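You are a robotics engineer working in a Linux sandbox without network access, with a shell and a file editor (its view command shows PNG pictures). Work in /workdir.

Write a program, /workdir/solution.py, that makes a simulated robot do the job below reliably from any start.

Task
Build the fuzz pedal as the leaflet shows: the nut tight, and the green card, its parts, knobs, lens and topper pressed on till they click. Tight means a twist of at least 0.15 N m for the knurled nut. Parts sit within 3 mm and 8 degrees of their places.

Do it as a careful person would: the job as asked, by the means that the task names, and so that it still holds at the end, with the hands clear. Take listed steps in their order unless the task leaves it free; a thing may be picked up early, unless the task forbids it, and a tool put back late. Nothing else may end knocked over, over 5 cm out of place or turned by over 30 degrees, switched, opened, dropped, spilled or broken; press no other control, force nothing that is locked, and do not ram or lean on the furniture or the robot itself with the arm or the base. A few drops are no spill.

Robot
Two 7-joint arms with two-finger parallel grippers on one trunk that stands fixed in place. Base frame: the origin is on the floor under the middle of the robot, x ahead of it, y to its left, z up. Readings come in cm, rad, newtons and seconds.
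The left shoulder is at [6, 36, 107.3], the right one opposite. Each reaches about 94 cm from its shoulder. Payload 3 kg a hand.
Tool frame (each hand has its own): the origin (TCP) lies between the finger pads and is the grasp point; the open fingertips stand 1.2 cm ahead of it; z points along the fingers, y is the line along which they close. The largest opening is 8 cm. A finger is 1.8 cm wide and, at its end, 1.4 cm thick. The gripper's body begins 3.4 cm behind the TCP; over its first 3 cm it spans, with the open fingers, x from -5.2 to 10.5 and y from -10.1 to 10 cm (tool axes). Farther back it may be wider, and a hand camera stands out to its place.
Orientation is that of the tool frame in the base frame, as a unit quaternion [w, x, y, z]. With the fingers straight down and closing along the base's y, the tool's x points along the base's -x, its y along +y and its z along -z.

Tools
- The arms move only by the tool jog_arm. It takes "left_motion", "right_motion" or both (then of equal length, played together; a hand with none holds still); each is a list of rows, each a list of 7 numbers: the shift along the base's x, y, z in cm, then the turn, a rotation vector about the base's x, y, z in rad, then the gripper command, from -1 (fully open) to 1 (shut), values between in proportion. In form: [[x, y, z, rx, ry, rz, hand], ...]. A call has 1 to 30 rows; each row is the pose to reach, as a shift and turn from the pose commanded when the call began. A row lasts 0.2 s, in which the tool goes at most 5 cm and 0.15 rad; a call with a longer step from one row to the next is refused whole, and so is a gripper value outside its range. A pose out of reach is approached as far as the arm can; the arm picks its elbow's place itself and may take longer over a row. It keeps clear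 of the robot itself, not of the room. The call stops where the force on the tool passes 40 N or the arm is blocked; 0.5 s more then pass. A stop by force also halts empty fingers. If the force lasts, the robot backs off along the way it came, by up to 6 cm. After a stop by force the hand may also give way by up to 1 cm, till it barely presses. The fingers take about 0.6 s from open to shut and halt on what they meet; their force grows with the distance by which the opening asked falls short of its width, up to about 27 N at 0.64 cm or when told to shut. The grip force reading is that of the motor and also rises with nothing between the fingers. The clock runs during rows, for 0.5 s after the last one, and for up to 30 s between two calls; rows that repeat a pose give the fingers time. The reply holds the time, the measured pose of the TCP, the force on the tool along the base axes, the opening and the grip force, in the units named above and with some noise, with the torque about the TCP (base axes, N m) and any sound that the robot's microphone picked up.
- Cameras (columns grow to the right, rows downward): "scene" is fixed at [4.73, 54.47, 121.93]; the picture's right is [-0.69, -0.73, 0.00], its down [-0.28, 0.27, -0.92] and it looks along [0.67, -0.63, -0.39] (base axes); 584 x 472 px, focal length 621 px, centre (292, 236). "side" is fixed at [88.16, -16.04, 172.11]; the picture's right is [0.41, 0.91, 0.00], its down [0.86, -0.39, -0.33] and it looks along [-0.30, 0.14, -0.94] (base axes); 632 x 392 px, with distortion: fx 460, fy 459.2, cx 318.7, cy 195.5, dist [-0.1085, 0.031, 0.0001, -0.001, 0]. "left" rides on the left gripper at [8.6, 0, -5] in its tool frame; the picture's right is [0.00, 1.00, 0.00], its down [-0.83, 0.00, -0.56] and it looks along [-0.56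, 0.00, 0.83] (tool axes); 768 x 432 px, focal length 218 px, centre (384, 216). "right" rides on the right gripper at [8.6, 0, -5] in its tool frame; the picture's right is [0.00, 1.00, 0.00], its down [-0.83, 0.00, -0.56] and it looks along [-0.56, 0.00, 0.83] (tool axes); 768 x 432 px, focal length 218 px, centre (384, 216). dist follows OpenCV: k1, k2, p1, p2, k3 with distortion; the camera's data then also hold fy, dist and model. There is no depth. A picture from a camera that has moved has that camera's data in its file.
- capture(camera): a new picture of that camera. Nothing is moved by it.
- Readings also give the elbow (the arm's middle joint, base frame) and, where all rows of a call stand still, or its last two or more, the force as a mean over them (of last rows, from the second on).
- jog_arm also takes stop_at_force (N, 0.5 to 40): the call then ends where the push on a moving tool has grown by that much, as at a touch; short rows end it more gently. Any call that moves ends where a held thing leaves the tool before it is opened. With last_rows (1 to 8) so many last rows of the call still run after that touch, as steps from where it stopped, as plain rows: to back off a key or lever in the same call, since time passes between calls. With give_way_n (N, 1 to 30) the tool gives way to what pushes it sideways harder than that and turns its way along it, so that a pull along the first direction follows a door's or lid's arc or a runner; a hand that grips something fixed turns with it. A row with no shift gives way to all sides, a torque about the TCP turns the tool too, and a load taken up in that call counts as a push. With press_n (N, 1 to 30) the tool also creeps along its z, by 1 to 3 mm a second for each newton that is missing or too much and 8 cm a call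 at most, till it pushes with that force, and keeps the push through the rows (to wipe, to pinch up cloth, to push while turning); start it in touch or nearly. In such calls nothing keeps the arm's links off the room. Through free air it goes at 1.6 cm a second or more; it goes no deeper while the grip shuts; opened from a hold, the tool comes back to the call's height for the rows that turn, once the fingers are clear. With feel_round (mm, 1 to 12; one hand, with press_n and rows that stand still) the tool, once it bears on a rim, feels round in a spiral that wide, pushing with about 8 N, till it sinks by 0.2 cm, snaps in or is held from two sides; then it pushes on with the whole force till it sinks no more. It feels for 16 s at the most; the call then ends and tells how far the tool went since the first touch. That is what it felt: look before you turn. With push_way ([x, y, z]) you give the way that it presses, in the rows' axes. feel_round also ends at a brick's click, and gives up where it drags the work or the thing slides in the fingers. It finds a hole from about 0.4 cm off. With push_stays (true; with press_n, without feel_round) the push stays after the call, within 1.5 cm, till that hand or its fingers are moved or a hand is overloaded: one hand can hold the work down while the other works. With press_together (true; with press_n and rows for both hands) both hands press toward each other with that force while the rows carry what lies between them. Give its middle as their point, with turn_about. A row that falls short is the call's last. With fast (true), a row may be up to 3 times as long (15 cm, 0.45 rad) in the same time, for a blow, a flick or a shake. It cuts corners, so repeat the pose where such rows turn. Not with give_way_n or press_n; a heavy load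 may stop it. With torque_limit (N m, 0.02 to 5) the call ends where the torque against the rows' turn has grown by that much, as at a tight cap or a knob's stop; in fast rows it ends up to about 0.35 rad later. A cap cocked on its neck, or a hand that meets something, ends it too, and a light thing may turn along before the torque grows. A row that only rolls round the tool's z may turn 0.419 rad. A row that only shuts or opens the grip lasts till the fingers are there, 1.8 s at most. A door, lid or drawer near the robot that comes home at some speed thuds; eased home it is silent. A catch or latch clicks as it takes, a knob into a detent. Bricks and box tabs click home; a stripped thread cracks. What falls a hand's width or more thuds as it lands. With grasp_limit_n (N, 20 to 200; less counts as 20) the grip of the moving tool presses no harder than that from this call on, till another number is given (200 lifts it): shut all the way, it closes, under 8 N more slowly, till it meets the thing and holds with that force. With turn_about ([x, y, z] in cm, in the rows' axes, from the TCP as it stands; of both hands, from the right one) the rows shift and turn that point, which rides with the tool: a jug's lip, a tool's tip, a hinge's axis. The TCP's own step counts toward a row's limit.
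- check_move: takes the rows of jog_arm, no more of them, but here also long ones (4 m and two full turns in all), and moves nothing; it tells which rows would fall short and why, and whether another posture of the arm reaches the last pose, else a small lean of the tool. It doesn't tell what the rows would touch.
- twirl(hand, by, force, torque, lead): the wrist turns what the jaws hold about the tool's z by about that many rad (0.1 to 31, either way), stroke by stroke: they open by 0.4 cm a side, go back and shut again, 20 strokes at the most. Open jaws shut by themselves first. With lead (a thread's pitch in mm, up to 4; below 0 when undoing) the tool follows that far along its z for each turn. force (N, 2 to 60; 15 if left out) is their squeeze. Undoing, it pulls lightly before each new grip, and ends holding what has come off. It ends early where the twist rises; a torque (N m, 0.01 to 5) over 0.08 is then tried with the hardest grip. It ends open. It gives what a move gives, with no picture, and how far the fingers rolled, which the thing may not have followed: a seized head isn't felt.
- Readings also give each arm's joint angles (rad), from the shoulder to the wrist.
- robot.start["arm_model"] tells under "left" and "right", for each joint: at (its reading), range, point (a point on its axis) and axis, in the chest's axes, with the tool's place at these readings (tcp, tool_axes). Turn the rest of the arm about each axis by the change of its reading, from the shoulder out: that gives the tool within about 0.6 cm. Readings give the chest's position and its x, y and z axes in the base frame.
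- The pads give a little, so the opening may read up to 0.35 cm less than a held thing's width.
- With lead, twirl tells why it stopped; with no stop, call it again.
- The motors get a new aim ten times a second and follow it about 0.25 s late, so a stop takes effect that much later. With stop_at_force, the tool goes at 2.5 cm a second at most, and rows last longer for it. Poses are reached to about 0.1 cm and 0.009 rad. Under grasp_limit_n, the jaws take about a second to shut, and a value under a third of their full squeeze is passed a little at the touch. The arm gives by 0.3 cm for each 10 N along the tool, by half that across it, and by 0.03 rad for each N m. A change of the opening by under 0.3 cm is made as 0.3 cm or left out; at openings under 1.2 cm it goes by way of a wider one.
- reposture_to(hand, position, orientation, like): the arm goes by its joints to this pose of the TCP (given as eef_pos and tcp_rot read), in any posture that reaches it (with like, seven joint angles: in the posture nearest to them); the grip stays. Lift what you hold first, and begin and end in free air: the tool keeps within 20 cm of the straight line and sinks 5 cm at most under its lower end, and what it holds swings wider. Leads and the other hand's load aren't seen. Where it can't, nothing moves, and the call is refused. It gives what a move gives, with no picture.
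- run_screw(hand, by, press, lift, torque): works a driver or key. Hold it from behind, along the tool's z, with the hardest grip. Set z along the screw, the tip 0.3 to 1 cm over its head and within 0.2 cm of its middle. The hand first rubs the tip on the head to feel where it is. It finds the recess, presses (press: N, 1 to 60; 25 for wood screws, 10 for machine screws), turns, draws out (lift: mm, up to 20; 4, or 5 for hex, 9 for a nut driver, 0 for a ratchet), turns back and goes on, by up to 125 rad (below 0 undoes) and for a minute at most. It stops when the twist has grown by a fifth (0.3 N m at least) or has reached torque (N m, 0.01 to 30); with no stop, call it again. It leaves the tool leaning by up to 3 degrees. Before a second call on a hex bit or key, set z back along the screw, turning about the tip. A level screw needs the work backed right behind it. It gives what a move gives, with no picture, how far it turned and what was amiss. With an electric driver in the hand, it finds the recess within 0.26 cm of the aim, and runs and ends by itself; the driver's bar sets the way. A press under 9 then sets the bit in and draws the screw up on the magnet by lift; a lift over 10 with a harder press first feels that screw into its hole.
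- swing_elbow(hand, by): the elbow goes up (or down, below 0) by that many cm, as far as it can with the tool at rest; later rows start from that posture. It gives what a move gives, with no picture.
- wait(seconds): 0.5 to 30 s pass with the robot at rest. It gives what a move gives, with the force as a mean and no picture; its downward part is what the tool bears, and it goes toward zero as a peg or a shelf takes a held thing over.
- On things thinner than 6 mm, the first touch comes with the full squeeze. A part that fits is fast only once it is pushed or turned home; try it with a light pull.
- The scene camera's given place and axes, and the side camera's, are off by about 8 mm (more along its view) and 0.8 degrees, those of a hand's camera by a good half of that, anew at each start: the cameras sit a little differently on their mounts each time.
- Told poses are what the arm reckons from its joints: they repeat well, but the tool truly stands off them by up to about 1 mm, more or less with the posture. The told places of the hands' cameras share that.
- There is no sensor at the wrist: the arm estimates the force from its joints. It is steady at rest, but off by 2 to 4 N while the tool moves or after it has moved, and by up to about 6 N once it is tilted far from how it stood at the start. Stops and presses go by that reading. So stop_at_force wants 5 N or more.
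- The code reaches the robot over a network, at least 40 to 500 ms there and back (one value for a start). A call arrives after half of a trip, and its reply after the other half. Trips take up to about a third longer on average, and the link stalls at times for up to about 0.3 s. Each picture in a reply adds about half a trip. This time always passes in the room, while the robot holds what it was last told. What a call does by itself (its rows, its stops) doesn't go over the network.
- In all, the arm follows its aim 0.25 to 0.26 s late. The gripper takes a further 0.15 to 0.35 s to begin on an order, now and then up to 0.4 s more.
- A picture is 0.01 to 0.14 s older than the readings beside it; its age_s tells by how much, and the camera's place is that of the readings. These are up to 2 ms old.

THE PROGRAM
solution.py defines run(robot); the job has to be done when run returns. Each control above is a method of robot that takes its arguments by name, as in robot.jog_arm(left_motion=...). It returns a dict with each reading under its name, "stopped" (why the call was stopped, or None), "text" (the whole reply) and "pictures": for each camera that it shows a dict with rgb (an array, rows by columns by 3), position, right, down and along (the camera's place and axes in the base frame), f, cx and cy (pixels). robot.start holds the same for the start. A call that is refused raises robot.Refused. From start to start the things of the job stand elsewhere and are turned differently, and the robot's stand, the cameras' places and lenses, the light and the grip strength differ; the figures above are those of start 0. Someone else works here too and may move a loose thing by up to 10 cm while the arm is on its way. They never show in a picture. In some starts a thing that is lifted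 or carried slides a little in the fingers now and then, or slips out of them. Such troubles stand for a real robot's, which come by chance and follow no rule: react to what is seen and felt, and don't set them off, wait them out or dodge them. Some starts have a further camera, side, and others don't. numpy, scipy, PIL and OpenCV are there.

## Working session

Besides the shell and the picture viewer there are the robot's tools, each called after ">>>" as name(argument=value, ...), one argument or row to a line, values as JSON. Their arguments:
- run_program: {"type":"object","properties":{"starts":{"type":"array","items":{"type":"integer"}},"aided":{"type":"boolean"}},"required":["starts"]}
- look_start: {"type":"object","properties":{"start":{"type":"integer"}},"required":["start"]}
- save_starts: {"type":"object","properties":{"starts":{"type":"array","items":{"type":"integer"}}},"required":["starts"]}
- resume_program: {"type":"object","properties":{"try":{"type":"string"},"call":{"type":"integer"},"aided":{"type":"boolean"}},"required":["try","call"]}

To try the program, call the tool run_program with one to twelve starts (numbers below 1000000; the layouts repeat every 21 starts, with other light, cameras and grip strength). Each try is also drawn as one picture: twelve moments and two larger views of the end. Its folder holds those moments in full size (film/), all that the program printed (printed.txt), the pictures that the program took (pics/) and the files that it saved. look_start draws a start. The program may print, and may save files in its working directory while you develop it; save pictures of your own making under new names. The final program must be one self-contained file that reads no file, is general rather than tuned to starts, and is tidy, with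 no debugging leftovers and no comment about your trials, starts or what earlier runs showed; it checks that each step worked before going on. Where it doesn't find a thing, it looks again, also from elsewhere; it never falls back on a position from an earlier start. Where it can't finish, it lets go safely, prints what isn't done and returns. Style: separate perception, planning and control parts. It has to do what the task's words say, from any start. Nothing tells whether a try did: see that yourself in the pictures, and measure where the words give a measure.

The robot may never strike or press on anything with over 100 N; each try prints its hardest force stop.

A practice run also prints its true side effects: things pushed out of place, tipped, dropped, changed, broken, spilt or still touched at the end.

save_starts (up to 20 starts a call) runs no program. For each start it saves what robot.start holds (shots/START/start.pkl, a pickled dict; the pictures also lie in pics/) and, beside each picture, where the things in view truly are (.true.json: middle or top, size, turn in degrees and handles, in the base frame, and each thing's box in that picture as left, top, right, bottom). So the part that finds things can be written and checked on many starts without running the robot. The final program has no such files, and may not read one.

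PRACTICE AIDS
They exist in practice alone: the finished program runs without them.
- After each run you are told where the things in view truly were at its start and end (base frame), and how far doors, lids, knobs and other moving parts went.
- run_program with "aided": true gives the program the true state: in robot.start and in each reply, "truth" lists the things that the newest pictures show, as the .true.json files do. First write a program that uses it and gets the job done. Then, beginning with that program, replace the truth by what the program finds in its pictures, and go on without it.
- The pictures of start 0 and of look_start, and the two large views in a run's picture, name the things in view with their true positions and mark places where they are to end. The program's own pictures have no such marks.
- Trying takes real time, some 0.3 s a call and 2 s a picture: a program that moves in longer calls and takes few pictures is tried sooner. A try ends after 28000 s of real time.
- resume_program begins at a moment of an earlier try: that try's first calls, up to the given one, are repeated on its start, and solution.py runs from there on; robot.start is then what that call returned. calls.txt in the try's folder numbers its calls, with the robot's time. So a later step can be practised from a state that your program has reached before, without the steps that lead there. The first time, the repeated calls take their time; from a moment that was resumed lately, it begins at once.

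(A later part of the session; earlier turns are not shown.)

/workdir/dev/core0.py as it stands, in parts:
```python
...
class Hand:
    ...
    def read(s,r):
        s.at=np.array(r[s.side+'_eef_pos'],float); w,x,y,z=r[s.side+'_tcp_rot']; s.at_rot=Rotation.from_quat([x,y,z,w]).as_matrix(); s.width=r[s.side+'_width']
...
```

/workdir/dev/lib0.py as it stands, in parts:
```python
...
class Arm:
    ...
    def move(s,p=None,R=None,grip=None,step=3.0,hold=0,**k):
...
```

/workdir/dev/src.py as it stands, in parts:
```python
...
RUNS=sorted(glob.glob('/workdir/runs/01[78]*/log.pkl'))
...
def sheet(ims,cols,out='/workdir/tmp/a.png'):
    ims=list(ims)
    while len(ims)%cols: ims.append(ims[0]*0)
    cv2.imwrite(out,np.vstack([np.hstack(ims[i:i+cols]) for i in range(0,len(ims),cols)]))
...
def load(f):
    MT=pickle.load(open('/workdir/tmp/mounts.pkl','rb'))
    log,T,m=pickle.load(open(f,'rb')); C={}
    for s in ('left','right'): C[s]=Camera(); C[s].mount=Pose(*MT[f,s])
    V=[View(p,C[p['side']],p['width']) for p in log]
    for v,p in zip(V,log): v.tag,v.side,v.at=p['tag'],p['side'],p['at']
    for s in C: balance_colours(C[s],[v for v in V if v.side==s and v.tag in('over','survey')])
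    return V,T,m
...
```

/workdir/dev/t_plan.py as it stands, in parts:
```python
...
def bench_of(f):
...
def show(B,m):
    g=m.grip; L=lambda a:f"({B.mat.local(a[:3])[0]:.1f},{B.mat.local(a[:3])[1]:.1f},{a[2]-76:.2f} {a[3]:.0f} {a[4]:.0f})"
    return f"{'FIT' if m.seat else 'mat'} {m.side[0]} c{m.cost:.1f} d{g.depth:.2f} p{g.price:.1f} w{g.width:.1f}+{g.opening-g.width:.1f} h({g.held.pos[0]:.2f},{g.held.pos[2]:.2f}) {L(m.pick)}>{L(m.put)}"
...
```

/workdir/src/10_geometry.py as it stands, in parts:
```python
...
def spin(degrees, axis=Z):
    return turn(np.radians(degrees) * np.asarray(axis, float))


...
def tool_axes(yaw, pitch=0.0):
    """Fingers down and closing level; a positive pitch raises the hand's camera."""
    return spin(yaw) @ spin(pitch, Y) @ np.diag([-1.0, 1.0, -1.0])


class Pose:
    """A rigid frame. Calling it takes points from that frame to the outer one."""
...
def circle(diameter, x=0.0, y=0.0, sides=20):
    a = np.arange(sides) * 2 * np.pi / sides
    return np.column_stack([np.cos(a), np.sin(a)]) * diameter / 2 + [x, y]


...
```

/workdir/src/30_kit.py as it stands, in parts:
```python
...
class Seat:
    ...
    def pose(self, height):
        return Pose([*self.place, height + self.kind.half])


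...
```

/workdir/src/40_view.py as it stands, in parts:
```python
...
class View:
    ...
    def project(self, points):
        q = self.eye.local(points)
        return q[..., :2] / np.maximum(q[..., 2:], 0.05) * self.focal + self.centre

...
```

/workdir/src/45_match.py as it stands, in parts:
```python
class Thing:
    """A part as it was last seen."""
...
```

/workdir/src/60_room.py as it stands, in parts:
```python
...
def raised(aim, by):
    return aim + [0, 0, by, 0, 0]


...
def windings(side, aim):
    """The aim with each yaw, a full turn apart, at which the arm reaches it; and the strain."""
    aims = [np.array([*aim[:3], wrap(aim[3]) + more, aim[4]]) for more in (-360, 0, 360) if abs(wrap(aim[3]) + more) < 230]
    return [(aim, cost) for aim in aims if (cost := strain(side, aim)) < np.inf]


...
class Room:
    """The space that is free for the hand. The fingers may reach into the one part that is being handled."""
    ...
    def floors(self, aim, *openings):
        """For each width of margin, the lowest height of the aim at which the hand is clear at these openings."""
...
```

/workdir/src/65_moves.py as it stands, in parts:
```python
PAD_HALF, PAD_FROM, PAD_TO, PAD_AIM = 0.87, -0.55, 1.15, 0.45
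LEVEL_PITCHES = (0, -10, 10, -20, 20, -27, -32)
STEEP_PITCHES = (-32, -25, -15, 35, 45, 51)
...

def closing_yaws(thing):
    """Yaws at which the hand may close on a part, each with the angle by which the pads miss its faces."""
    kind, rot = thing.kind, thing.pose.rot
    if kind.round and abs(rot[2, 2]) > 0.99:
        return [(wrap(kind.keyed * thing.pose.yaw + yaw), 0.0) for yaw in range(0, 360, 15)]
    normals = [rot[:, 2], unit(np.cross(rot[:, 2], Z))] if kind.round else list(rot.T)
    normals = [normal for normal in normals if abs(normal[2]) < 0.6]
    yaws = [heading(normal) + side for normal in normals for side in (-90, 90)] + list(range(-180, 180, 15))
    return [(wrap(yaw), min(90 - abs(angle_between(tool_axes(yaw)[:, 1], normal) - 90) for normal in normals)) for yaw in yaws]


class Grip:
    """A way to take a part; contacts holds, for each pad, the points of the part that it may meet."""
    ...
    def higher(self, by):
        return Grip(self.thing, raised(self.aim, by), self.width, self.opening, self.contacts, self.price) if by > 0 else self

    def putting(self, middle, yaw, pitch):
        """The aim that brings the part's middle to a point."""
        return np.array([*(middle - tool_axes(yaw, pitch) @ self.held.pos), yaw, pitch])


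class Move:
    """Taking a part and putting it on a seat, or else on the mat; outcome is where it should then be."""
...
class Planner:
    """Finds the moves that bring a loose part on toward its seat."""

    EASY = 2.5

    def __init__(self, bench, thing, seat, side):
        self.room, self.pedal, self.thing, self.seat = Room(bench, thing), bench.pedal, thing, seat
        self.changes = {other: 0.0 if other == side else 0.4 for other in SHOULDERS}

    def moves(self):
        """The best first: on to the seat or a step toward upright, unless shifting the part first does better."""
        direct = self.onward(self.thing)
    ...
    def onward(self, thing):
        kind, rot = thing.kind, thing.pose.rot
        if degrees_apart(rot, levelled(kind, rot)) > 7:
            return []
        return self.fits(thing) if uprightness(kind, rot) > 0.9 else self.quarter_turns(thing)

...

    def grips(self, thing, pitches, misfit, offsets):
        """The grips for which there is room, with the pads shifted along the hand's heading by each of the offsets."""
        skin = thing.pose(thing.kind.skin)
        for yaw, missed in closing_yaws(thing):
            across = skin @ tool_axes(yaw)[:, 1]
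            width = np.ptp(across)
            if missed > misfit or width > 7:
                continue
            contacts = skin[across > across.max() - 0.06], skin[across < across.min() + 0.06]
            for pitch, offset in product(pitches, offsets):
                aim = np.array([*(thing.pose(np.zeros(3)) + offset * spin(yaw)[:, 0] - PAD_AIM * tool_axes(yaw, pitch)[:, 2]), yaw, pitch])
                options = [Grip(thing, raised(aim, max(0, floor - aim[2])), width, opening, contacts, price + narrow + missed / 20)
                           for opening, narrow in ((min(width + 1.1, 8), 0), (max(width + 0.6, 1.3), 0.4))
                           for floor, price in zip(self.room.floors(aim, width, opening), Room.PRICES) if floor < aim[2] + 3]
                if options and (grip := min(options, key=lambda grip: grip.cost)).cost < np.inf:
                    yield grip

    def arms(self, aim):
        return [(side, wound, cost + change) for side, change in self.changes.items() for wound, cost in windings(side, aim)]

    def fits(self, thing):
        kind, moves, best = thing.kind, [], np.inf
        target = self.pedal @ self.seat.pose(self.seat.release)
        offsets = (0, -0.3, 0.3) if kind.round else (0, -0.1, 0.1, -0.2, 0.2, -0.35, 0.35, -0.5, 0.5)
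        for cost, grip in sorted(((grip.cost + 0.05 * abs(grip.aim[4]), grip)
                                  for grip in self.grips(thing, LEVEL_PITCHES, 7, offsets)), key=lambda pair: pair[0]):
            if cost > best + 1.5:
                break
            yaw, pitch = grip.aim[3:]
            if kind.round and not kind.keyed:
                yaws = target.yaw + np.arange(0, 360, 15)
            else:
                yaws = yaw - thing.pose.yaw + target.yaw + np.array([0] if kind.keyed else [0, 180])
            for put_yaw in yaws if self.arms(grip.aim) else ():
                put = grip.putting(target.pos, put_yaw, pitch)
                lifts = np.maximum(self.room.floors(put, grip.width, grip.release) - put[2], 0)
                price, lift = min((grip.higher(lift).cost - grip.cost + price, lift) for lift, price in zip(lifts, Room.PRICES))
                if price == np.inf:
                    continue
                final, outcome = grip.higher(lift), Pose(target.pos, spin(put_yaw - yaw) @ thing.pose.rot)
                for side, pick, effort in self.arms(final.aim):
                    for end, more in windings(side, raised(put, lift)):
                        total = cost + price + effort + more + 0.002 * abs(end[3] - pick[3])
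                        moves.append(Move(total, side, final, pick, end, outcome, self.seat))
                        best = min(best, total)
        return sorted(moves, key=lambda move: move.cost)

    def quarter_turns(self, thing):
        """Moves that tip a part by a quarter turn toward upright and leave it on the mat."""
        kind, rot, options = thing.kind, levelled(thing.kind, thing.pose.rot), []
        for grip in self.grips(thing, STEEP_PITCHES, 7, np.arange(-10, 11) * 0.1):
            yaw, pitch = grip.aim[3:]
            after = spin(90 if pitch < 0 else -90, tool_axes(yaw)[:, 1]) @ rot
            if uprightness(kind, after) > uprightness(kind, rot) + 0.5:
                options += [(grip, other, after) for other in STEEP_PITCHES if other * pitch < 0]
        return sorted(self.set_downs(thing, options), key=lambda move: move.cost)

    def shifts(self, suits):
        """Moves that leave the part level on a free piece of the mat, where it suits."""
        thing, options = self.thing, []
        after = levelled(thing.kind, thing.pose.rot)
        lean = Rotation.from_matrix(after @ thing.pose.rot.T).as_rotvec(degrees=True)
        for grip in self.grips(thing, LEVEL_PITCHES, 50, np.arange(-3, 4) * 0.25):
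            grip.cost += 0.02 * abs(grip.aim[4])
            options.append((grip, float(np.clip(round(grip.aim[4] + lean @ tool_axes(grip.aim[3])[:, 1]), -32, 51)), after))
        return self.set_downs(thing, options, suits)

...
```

```bash
cd /workdir; python3 - <<'E'
p='src/65_moves.py'; s=open(p).read()
s=s.replace('''def closing_yaws(thing):
    """Yaws at which the hand may close on a part, each with the angle by which the pads miss its faces."""''','''def closing_yaws(thing, square):
    """Yaws at which the hand may close on a part, each with the angle by which the pads miss its faces."""''')
s=s.replace('''for side in (-90, 90)] + list(range(-180, 180, 15))
''','''for side in (-90, 90)]
    yaws += [] if square else range(-180, 180, 15)
''')
a=s.index('    def grips(self'); b=s.index('    def arms(')
s=s[:a]+'''    def grips(self, thing, pitches, offsets, square=True):
        """The grips for which there is room, with the pads shifted along the hand's heading by each of the offsets."""
        skin = thing.pose(thing.kind.skin)
        for yaw, missed in closing_yaws(thing, square):
            across, ahead = skin @ tool_axes(yaw)[:, 1], -tool_axes(yaw)[:, 0]
            width = np.ptp(across)
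            contacts = skin[across > across.max() - 0.06], skin[across < across.min() + 0.06]
            for pitch, offset in product(pitches, offsets) if width < 7 else ():
                aim = np.array([*(thing.pose.pos + offset * ahead - PAD_AIM * tool_axes(yaw, pitch)[:, 2]), yaw, pitch])
                options, lowest = [], thing.kind.radius + 1.0
                for opening, narrow in ((min(width + 1.1, 8), 0), (max(width + 0.6, 1.3), 0.4)):
                    for floor, price in zip(self.room.floors(aim, width, opening), Room.PRICES):
                        if (lift := max(0, floor - aim[2])) < lowest - 0.04:
                            options.append(Grip(thing, raised(aim, lift), width, opening, contacts, price + narrow + missed / 20))
                            lowest = lift
                    if lowest == 0 or options and options[0].cost < 0.8:
                        break
                if options and (grip := min(options, key=lambda grip: grip.cost)).cost < np.inf:
                    yield grip

'''+s[b:]
a=s.index('    def fits(self'); b=s.index('    def quarter_turns(')
s=s[:a]+'''    def fits(self, thing):
        """Moves that put an upright part on its seat. The hand leans only where that pays."""
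        offsets, moves = (0, -0.3, 0.3) if thing.kind.round else (0, -0.1, 0.1, -0.2, 0.2, -0.35, 0.35, -0.5, 0.5), []
        for pitch in LEVEL_PITCHES:
            lean, best = 0.06 * abs(pitch), min((move.cost for move in moves), default=np.inf)
            for grip in self.grips(thing, [pitch], offsets) if lean < best + 0.5 else ():
                if grip.cost + lean < best + 0.5 and self.arms(grip.aim):
                    moves += self.seatings(grip, lean)
                    best = min((move.cost for move in moves), default=np.inf)
        return sorted(moves, key=lambda move: move.cost)

    def seatings(self, grip, cost):
        thing, (yaw, pitch) = grip.thing, grip.aim[3:]
        target = self.pedal @ self.seat.pose(self.seat.release)
        if thing.kind.round and not thing.kind.keyed:
            yaws = target.yaw + np.arange(0, 360, 15)
        else:
            yaws = yaw - thing.pose.yaw + target.yaw + np.array([0] if thing.kind.keyed else [0, 180])
        for put_yaw in yaws:
            put = grip.putting(target.pos, put_yaw, pitch)
            lifts = np.maximum(self.room.floors(put, grip.width, grip.release) - put[2], 0)
            price, lift = min((grip.higher(lift).cost + price, lift) for lift, price in zip(lifts, Room.PRICES))
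            final, outcome = grip.higher(lift), Pose(target.pos, spin(put_yaw - yaw) @ thing.pose.rot)
            for side, pick, effort in self.arms(final.aim) if price < np.inf else ():
                for end, more in windings(side, raised(put, lift)):
                    yield Move(cost + price + effort + more + 0.002 * abs(end[3] - pick[3]), side, final, pick, end, outcome, self.seat)

'''+s[b:]
s=s.replace("self.grips(thing, STEEP_PITCHES, 7, np.arange(-10, 11) * 0.1)","self.grips(thing, STEEP_PITCHES, np.arange(-10, 11) * 0.1)")
s=s.replace("self.grips(thing, LEVEL_PITCHES, 50, np.arange(-3, 4) * 0.25)","self.grips(thing, LEVEL_PITCHES, np.arange(-3, 4) * 0.25, square=False)")
s=s.replace("EASY = 2.5","EASY = 3.0")
open(p,'w').write(s)
E
(python3 dev/t_plan.py 42 43 44 47 48 51 10 > tmp/p1.txt 2>&1 &  python3 dev/t_plan.py 54 55 56 57 58 59 t8 > tmp/p2.txt 2>&1; wait); cat tmp/p1.txt tmp/p2.txt | cut -c1-140
```

```text
10 mat [74. -7.]
  no chip 
  67s
42 mat [64. -7.]
 spacer [11.4 33.6 -0.5] t90 mat l c2.5 d0.40 p0.0 w1.0+1.1 h(0.52,0.92) (11.4,33.7,0.59 17 -27)>(-3.0,-9.0,1.60 17 -27) 2.3s
       mat r c2.5 d0.36 p0.0 w1.0+1.1 h(0.13,1.22) (-3.5,-9.2,1.60 17 -32)>(-5.3,-11.3,1.68 47 51) 0.3s
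       FIT r c0.4 d0.81 p0.0 w1.0+1.1 h(0.00,0.45) (-6.0,-12.0,1.40 -15 0)>(-5.6,-2.2,1.70 -15 0) 1.4s
 red ca [  3.6 -27.8   0.4] t90 mat r c1.1 d0.58 p0.0 w1.2+1.1 h(0.00,0.96) (3.6,-27.8,1.32 -24 0)>(-0.0,-21.0,1.36 -24 0) 1.7s
       mat r c2.1 d0.39 p0.0 w1.8+1.1 h(-0.31,1.47) (0.4,-20.1,1.55 66 51)>(-3.4,-11.4,1.73 66 -32) 0.3s
       FIT r c0.4 d0.82 p0.0 w1.8+1.1 h(-0.35,0.92) (-3.1,-10.8,1.52 66 0)>(0.3,-2.3,4.02 90 0) 0.1s 
  14s
43 mat [ 64. -12.] 
  10s
44 mat [54. -2.]
 red ca [  8.5 -28.4   0.4] t90 mat r c1.2 d0.67 p0.0 w1.8+1.1 h(0.00,0.87) (8.5,-28.4,1.32 -20 0)>(-0.0,-12.0,1.33 -20 0) 1.7s
       mat r c3.1 d0.43 p0.0 w1.8+1.1 h(-0.03,1.33) (0.6,-12.2,1.58 160 -25)>(-2.5,-14.7,1.56 160 51) 8.3s
       FIT r c0.6 d0.82 p0.0 w1.8+1.1 h(-0.35,0.92) (-1.8,-14.9,1.52 -20 0)>(0.3,-2.1,4.02 90 0) 0.2s
 yellow [  3.2 -30.1   0.4] t90 mat r c0.7 d0.66 p0.0 w1.8+1.1 h(0.00,0.88) (3.2,-30.1,1.32 -13 0)>(-1.5,-15.0,1.33 -13 0) 1.9s
       mat r c0.5 d0.61 p0.0 w1.2+1.1 h(0.00,0.93) (-1.5,-15.0,1.32 77 0)>(-6.0,-15.0,1.33 47 0) 4.0s
       mat r c2.1 d0.43 p0.0 w1.8+1.1 h(-0.37,1.39) (-5.4,-15.6,1.55 -43 51)>(-6.8,-12.8,1.63 -43 -32) 0.6s
       FIT r c1.6 d0.77 p0.0 w0.8+1.1 h(-0.20,0.92) (-6.1,-13.6,1.52 47 0)>(-2.4,-1.8,4.02 0 0) 0.3s 
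  28s
47 mat [69.  3.]
 yellow [-12.9 -12.1  -0.6] t90 mat r c0.6 d0.61 p0.0 w1.8+1.1 h(-0.25,0.93) (-13.1,-12.2,0.32 31 0)>(-6.1,-15.2,1.33 61 0) 3.3s
       mat r c2.8 d0.42 p0.0 w1.8+1.1 h(-0.27,1.42) (-5.6,-14.3,1.58 61 45)>(-6.5,-9.9,1.74 61 -32) 0.4s
       mat r c0.3 d0.82 p0.0 w1.8+1.1 h(0.00,0.72) (-6.0,-9.0,1.32 61 0)>(-6.0,-9.0,1.33 31 0) 1.7s
       FIT r c1.8 d0.77 p0.0 w0.8+1.1 h(-0.20,0.92) (-5.9,-9.2,1.52 121 0)>(-2.3,-1.9,4.02 -0 0) 0.3s 
  20s
48 mat [54.  3.]
 yellow [-5.9 -8.5  0.6] t0 mat l c0.4 d0.84 p0.0 w1.8+1.1 h(0.00,0.68) (-5.9,-8.5,1.32 -90 0)>(-6.0,-9.0,1.33 -120 0) 1.6s
       mat l c0.5 d0.82 p0.0 w1.8+1.1 h(0.00,0.72) (-6.0,-9.0,1.32 -120 0)>(-6.0,-9.0,1.33 -150 0) 1.3s
       FIT l c1.6 d0.77 p0.0 w0.8+1.1 h(-0.20,0.92) (-6.1,-8.8,1.52 -60 0)>(-2.3,-1.8,4.02 -0 0) 0.2s 
  13s
51 mat [64. -7.]
 batter [10.7 25.4  0.8] t23 mat l c3.8 d0.43 p1.5 w5.4+1.1 h(0.36,0.71) (10.8,25.4,1.55 -15 -20)>(4.4,27.0,2.18 -15 -32) 1.2s
       FIT l c0.2 d0.74 p0.0 w2.6+1.1 h(0.10,0.47) (4.6,27.1,1.32 46 0)>(-0.0,-0.1,1.62 0 0) 0.1s 
  13s
t8 mat [ 59. -12.]
 batter [11.4 14.3  0.6] t20 mat l c6.0 d0.16 p1.8 w5.5+1.1 h(0.29,1.10) (10.9,14.0,1.57 -150 20)>(-2.3,-9.4,2.11 -150 36) 1.2s
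       FIT r c1.3 d0.72 p0.0 w2.6+1.1 h(0.10,0.72) (-1.6,-9.0,1.57 152 0)>(-0.1,-0.1,1.87 -0 0) 0.2s
 red ca [-12.3  -8.6  -0.6] t90 mat r c0.6 d0.62 p0.0 w1.8+1.1 h(0.00,0.92) (-12.3,-8.6,0.32 -11 0)>(-1.5,-12.0,1.33 -11 0) 1.6s
       mat r c0.8 d0.61 p0.0 w1.8+1.1 h(0.00,0.93) (-1.5,-12.0,1.32 -11 0)>(-3.0,-9.0,1.33 -71 0) 2.7s
       mat r c2.2 d0.43 p0.0 w1.8+1.1 h(-0.37,1.39) (-2.7,-9.8,1.55 -71 51)>(-7.0,-8.8,1.63 -11 -32) 0.3s
       mat r c0.3 d0.77 p0.0 w0.8+1.1 h(0.00,0.72) (-6.0,-9.0,1.32 79 0)>(-6.0,-9.0,1.33 49 0) 1.1s
       FIT r c0.7 d0.79 p0.0 w1.8+1.1 h(-0.35,0.96) (-6.3,-8.8,1.55 -41 0)>(0.3,-2.2,4.05 90 0) 0.1s
 yellow [-12.9  -2.   -0.6] t90 mat r c0.6 d0.60 p0.0 w1.8+1.1 h(0.00,0.94) (-12.9,-2.0,0.32 -13 0)>(-1.5,-12.0,1.34 -13 0) 1.6s
       mat r c0.8 d0.61 p0.0 w1.8+1.1 h(0.00,0.93) (-1.5,-12.0,1.32 -13 0)>(-3.0,-9.0,1.33 -73 0) 2.7s
       mat r c2.5 d0.43 p0.0 w1.8+1.1 h(-0.37,1.39) (-2.8,-9.8,1.55 -73 51)>(-0.3,-17.0,1.63 -73 -32) 0.4s
       FIT r c1.5 d0.77 p0.0 w0.8+1.1 h(-0.20,0.92) (-0.2,-18.1,1.52 17 0)>(-2.4,-1.8,4.02 -0 0) 0.2s 
  21s
54 mat [69.  8.]
 spacer [13.1 20.7 -0.1] t0 mat l c3.7 d0.22 p0.4 w1.0+1.1 h(-0.15,1.81) (12.1,20.9,1.49 -15 -27)>(5.1,27.2,2.50 -15 -27) 1.7s
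       FIT l c0.4 d0.80 p0.0 w1.0+1.1 h(0.00,0.45) (6.0,27.0,1.40 15 0)>(-5.6,1.9,1.70 15 0) 0.6s
 red ca [ 6.9 11.6  0.9] t90 mat l c1.7 d0.49 p0.5 w1.2+1.1 h(0.75,0.85) (7.7,11.6,1.74 0 0)>(0.7,-9.0,1.75 0 0) 1.5s
       mat l c2.9 d0.67 p0.0 w0.8+1.1 h(-0.82,1.10) (-0.0,-9.0,2.26 89 35)>(-0.6,-10.0,1.62 59 -25) 0.3s
       FIT l c0.6 d0.59 p0.0 w1.8+1.1 h(0.35,1.15) (0.3,-9.2,1.75 -31 0)>(0.3,-2.1,4.25 -90 0) 0.1s 
  11s
55 mat [69. -7.]
 red ca [  9.8 -27.3   0.4] t90 mat r c2.5 d0.59 p1.4 w2.1+1.1 h(0.00,0.95) (9.8,-27.3,1.32 15 0)>(3.0,-15.0,1.35 45 0) 4.0s
       mat r c0.5 d0.61 p0.0 w1.8+1.1 h(0.00,0.93) (3.0,-15.0,1.32 72 0)>(-3.0,-15.0,1.33 72 0) 2.2s
       mat r c2.3 d0.42 p0.0 w1.8+1.1 h(-0.27,1.42) (-2.7,-14.2,1.58 72 45)>(-3.3,-14.4,1.74 72 -32) 0.3s
       FIT r c0.4 d0.82 p0.0 w1.8+1.1 h(-0.35,0.92) (-3.1,-13.8,1.52 72 0)>(0.3,-2.2,4.02 90 0) 0.1s 
  16s
56 mat [49. -2.]
 red ca [  5.  -30.5   0.4] t90 mat r c1.1 d0.58 p0.0 w1.2+1.1 h(0.00,0.96) (5.0,-30.5,1.32 63 0)>(-0.0,-16.5,1.36 63 0) 2.1s
       mat r c2.9 d0.43 p0.0 w1.8+1.1 h(-0.03,1.33) (0.5,-16.8,1.58 153 -25)>(-2.4,-14.5,1.56 153 51) 0.4s
       FIT r c0.6 d0.82 p0.0 w1.8+1.1 h(-0.35,0.92) (-1.8,-14.8,1.52 -27 0)>(0.2,-2.2,4.02 90 0) 0.1s
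 yellow [-11.1 -10.3  -0.1] t86 mat r c2.9 d0.37 p0.2 w1.3+1.1 h(-0.25,1.43) (-10.9,-10.4,1.32 165 0)>(-5.3,-15.7,1.69 135 -32) 2.0s
       mat r c2.2 d0.39 p0.0 w1.8+1.1 h(-0.43,1.31) (-5.5,-14.5,1.55 46 51)>(-6.7,-9.8,1.61 46 -32) 0.4s
       FIT r c1.8 d0.77 p0.0 w0.8+1.1 h(-0.20,0.96) (-6.1,-8.9,1.55 -44 0)>(-2.4,-1.8,4.05 -0 0) 0.4s 
  14s
57 mat [54. -7.]
 yellow [-11.6 -20.4  -0.6] t90 mat r c2.2 d0.61 p1.7 w2.1+1.1 h(-0.25,0.93) (-11.9,-20.4,0.32 0 0)>(-6.2,-12.0,1.33 0 0) 1.4s
       mat r c2.4 d0.42 p0.0 w1.8+1.1 h(-0.27,1.42) (-5.3,-12.5,1.58 -33 45)>(-5.3,-13.0,1.74 -33 -32) 0.4s
       FIT r c1.6 d0.77 p0.0 w0.8+1.1 h(-0.20,0.92) (-4.6,-13.7,1.52 57 0)>(-2.3,-1.8,4.02 -0 0) 0.2s 
  18s
58 mat [49.  8.]
 spacer [12.7 31.4 -0.5] t90 mat l c2.5 d0.37 p0.0 w1.0+1.1 h(-0.13,1.29) (12.0,31.3,0.59 5 -27)>(-6.7,-9.1,1.60 5 -27) 3.4s
       mat l c2.2 d0.36 p0.0 w1.0+1.1 h(0.13,1.22) (-6.5,-9.1,1.60 5 -32)>(-5.4,-9.8,1.68 -55 51) 0.4s
       FIT l c0.5 d0.79 p0.0 w1.0+1.1 h(0.00,0.45) (-6.0,-9.0,1.40 0 0)>(-5.6,1.9,1.70 15 0) 1.6s
 yellow [-11.4  -1.6  -0.6] t90 mat l c1.1 d0.56 p0.0 w1.8+1.1 h(-0.75,0.98) (-12.1,-1.6,0.36 4 0)>(-6.7,-12.1,1.38 4 0) 1.4s
       mat l c2.9 d0.43 p0.0 w1.8+1.1 h(-0.03,1.33) (-5.4,-12.0,1.58 -176 -25)>(-7.0,-9.1,1.56 -176 51) 0.4s
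       FIT l c1.7 d0.77 p0.0 w0.8+1.1 h(-0.20,0.92) (-6.0,-8.8,1.52 -86 0)>(-2.3,-1.8,4.02 -0 0) 0.3s
  no knob 
  14s
59 mat [64. -2.]
 red ca [  6.1 -26.1   0.4] t90 mat r c1.1 d0.63 p0.0 w1.8+1.1 h(0.00,0.91) (6.1,-26.1,1.32 -25 0)>(1.5,-16.5,1.33 -25 0) 1.9s
       mat r c0.5 d0.61 p0.0 w1.2+1.1 h(0.00,0.93) (1.5,-16.5,1.32 65 0)>(-0.0,-13.5,1.33 35 0) 2.8s
       mat r c2.5 d0.43 p0.0 w1.8+1.1 h(-0.03,1.33) (0.3,-14.0,1.58 125 -25)>(-3.6,-14.2,1.56 125 51) 0.4s
       FIT r c0.6 d0.82 p0.0 w1.8+1.1 h(-0.35,0.92) (-2.8,-15.3,1.52 125 0)>(0.3,-2.2,4.02 90 0) 0.1s
  no chip
  no knob 
  16s
```

```bash
cd /workdir; cat > tmp/v1.py <<'E'
exec(open('/workdir/dev/src.py').read())
ims=[]
for f in [f for f in RUNS if f[-10:-8] in('t8','58','54')]:
    V,T,m=load(f)
    v=[v for v in V if v.tag=='survey' and v.side=='left'][4]
    a=np.ascontiguousarray(v.raw[...,::-1])
    for z,col in((75,(255,0,255)),(80,(0,255,255)),(83,(0,0,255))):
        for x in (15.2,):
            p=v.project(np.array([[m[0]+x,m[1]+y,z] for y in range(5,46,2)]))
            for q in p: cv2.circle(a,tuple(q.astype(int).tolist()),1,col,-1)
    ims.append(a[::-1,::-1][:216].copy())
sheet(ims,1)
E
python3 tmp/v1.py
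cat > tmp/d1.py <<'E'
exec(open('/workdir/dev/t_plan.py').read().split("if __name__")[0])
B=bench_of([f for f in RUNS if f[-10:-8]=='48'][0])
for seat in SEATS[:7]: B.fitted.append(Thing(seat.kind,seat.pose(seat.home or seat.rest)))
th=[t for t in B.loose if t.kind.name[0]=='y'][0]; print(th.pose.yaw,th.pose.tilt,B.pedal.yaw)
P=Planner(B,th,SEATS[7],'left')
for m in P.onward(th)[:3]: print(show(B,m))
for o in (-.1,-.15,-.2,-.25,-.3):
  for yaw in (0,180): print(o,yaw,P.room.floors(np.array([*B.pedal([-2.09+o,-1.73,0]),yaw+B.pedal.yaw,0]),.78,1.3)-76)
E
python3 tmp/d1.py
```

```text
0.3455149071701262 0.0 -0.013905582026303336
-0.1 0 [6.22 6.22 6.22]
-0.1 180 [6.22 6.22 6.22]
-0.15 0 [6.22  6.22  4.063]
-0.15 180 [6.22  6.22  4.063]
-0.2 0 [6.22 6.22 4.02]
-0.2 180 [6.22 6.22 4.02]
-0.25 0 [6.22  5.11  4.756]
-0.25 180 [6.22  5.11  4.756]
-0.3 0 [6.22 5.11 5.11]
-0.3 180 [6.22 5.11 5.11]
```

View /workdir/tmp/a.png

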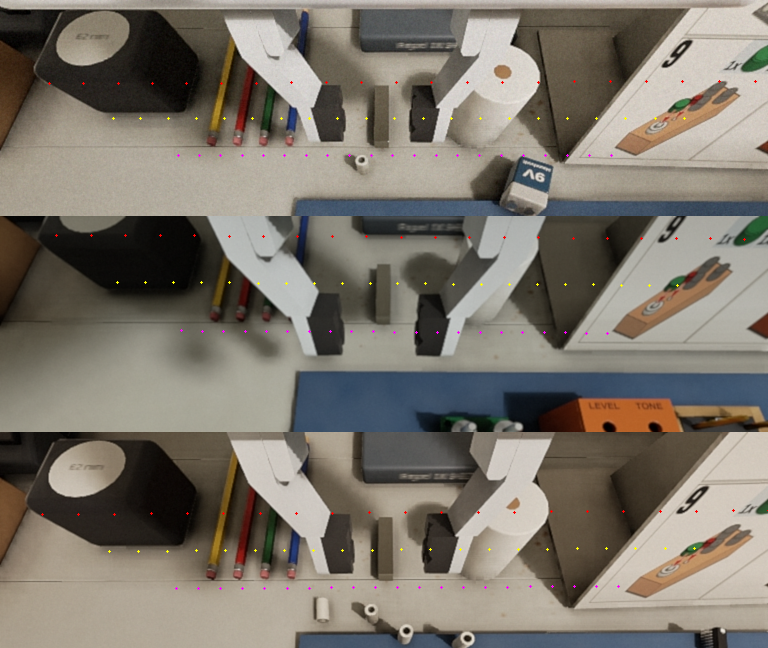

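```bash
cd /workdir; cat dev/mounts.py; grep -n "feel_round\|twirl" runs/012_start3/calls.txt | cut -c1-260 | head -8; tail -25 runs/012_start3/printed.txt | cut -c1-200
```

```text
exec(open('/workdir/dev/src.py').read())
MT={}
for f in RUNS:
    log,T,m=pickle.load(open(f,'rb')); line=f[-10:-8]
    for s in ('left','right'):
        C=Camera(); t0=time.time()
        V=[View(p,C,p['width']) for p in log if p['side']==s and p['tag'] in('over','survey')]
        met=calibrate_mount(C,V); m0=C.mount; balance_colours(C,V); V=[v.renewed() for v in V]
        B=Bench(fit(MAT,Pose(m),V,(1,1,0,0,0,2),(8,5,3,2))[0]); B.locate_pedal(V[1:])
        for n in ('cover','card'):
            th=B.find_large(KINDS[n],V[1:])
            if th.score>.2: B.loose.append(th)
        refine_mount(C,V,B.solids()); MT[f,s]=(C.mount.pos,C.mount.rot)
        # consistency on the turned views
        out=[]
        for mount in (m0,C.mount):
            C.mount=mount; W=[View(p,C,p['width']) for p in log if p['side']==s and p['tag']=='turn']
            sh,po=(NEST,Pose(m)) if s=='right' else [(t.kind.shape,t.pose) for t in B.loose if t.kind.name=='card'][0]
            po,_=fit(sh,po,W,(.3,.3,0,0,0,2),(5,4,3,2))
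            P=np.array([fit(sh,po,[w],(.3,.3,0,0,0,2),(4,3,2,2))[0].pos for w in W]); out.append(np.sqrt(P.var(0).sum()))
        line+=f' | {s[0]} {len(B.loose)} d{(C.mount.pos-m0.pos).round(2)} {np.degrees(Rotation.from_matrix(C.mount.rot@m0.rot.T).as_rotvec()).round(1)} spread {out[0]:.3f}->{out[1]:.3f}'
    print(line)
pickle.dump(MT,open('/workdir/tmp/mounts.pkl','wb'))
284:284 478.4 s twirl
287:287 507.2 s twirl
289:289 536.2 s twirl
291:291 564.7 s twirl
293:293 593.5 s twirl
295:295 622.0 s twirl
297:297 636.2 s twirl
touch t 716.2 p [64.02 -8.26 82.98] F [-1.7  0.6  0.2] w 0.0 g 16.5 | ["stopped in row 8 (right hand): the force on the tool changed by as much as was asked; the commanded pose now lies on the row's l
press8 t 718.1 p [64.04 -8.27 82.94] F [-3.1  0.4  9.1] w 0.0 g 16.7 | [] []
press13 t 720.1 p [64.06 -8.27 82.93] F [-4.4 -0.4 13. ] w 0.0 g 17.0 | [] []
press18 t 722.0 p [64.07 -8.31 82.84] F [-6.2 -2.1 17.9] w 0.0 g 16.6 | ['heard: snap'] ['heard']
   truth [([62.7, -26.2, 76.9], -66.0, 90, [75.8, 78.0]), ([64.0, -8.4, 80.9], -91.0, 0, [80.1, 81.6]), ([51.5, -31.1, 76.7], 23.0, 0, [76.0, 77.5])]
at t 729.9 p [ 51.45 -31.12  77.95] F [-0.4  0.6  0. ] w 3.19 g 0.1 | [] []
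shut t 731.2 p [ 51.44 -31.12  77.94] F [-0.3  0.8 -0.1] w 1.83 g 22.1 | [] []
down t 741.7 p [61.41 -6.97 82.25] F [-0.2  1.7  0. ] w 1.83 g 22.0 | [] []
   truth [([62.7, -26.2, 76.9], -66.0, 90, [75.8, 78.0]), ([64.0, -8.4, 80.9], -91.0, 0, [80.1, 81.6]), ([61.4, -6.9, 81.1], -89.0, 0, [80.3, 81.8])]
   truth [([62.7, -26.2, 76.9], -66.0, 90, [75.8, 78.0]), ([64.0, -8.4, 80.9], -91.0, 0, [80.1, 81.6]), ([61.4, -6.9, 81.0], -90.0, 0, [80.3, 81.8])]
touch t 751.5 p [61.45 -6.94 82.99] F [-1.2  0.3  2.3] w 0.0 g 16.3 | [] []
press8 t 753.5 p [61.47 -6.94 82.97] F [-3.6 -0.4  8.9] w 0.0 g 16.6 | [] []
press13 t 755.5 p [61.49 -6.93 82.96] F [-4.8 -1.1 12.7] w 0.0 g 16.7 | [] []
press18 t 757.4 p [61.49 -6.93 82.83] F [-7.5 -2.6 19. ] w 0.0 g 16.3 | ['heard: snap'] ['heard']
   truth [([62.7, -26.1, 76.9], -66.0, 90, [75.8, 78.0]), ([64.0, -8.4, 80.9], -91.0, 0, [80.1, 81.6]), ([61.4, -6.9, 80.9], -90.0, 0, [80.1, 81.6])]
at t 766.1 p [ 68.06 -36.78  77.54] F [-0.8  0.8  0.5] w 2.6 g 0.2 | [] []
shut t 767.6 p [ 68.06 -36.79  77.55] F [-0.7  0.6  0.5] w 1.22 g 22.0 | [] []
down t 777.5 p [58.29 -6.95 81.83] F [1.7 1.6 2.7] w 1.22 g 22.0 | [] []
   truth [([58.3, -6.9, 81.0], -167.0, 0, [80.4, 81.5])]
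   truth [([58.4, -6.9, 80.7], -167.0, 0, [80.1, 81.2])]
touch t 786.1 p [58.23 -6.82 82.42] F [0.3 1.8 0.8] w 0.0 g 17.3 | ["stopped in row 10 (right hand): the force on the tool changed by as much as was asked; the commanded pose now lies on the row's lin
press8 t 788.1 p [58.25 -6.82 82.4 ] F [-2.2  0.1  6.8] w 0.0 g 16.7 | [] []
press13 t 790.0 p [58.27 -6.81 82.38] F [-5.8  0.2 13. ] w 0.0 g 16.3 | [] []
press18 t 791.9 p [58.26 -6.82 82.29] F [-8.1 -1.6 18.8] w 0.0 g 16.6 | ['heard: snap'] ['heard']
   truth [([58.4, -6.9, 80.6], -167.0, 0, [80.0, 81.1])]
```

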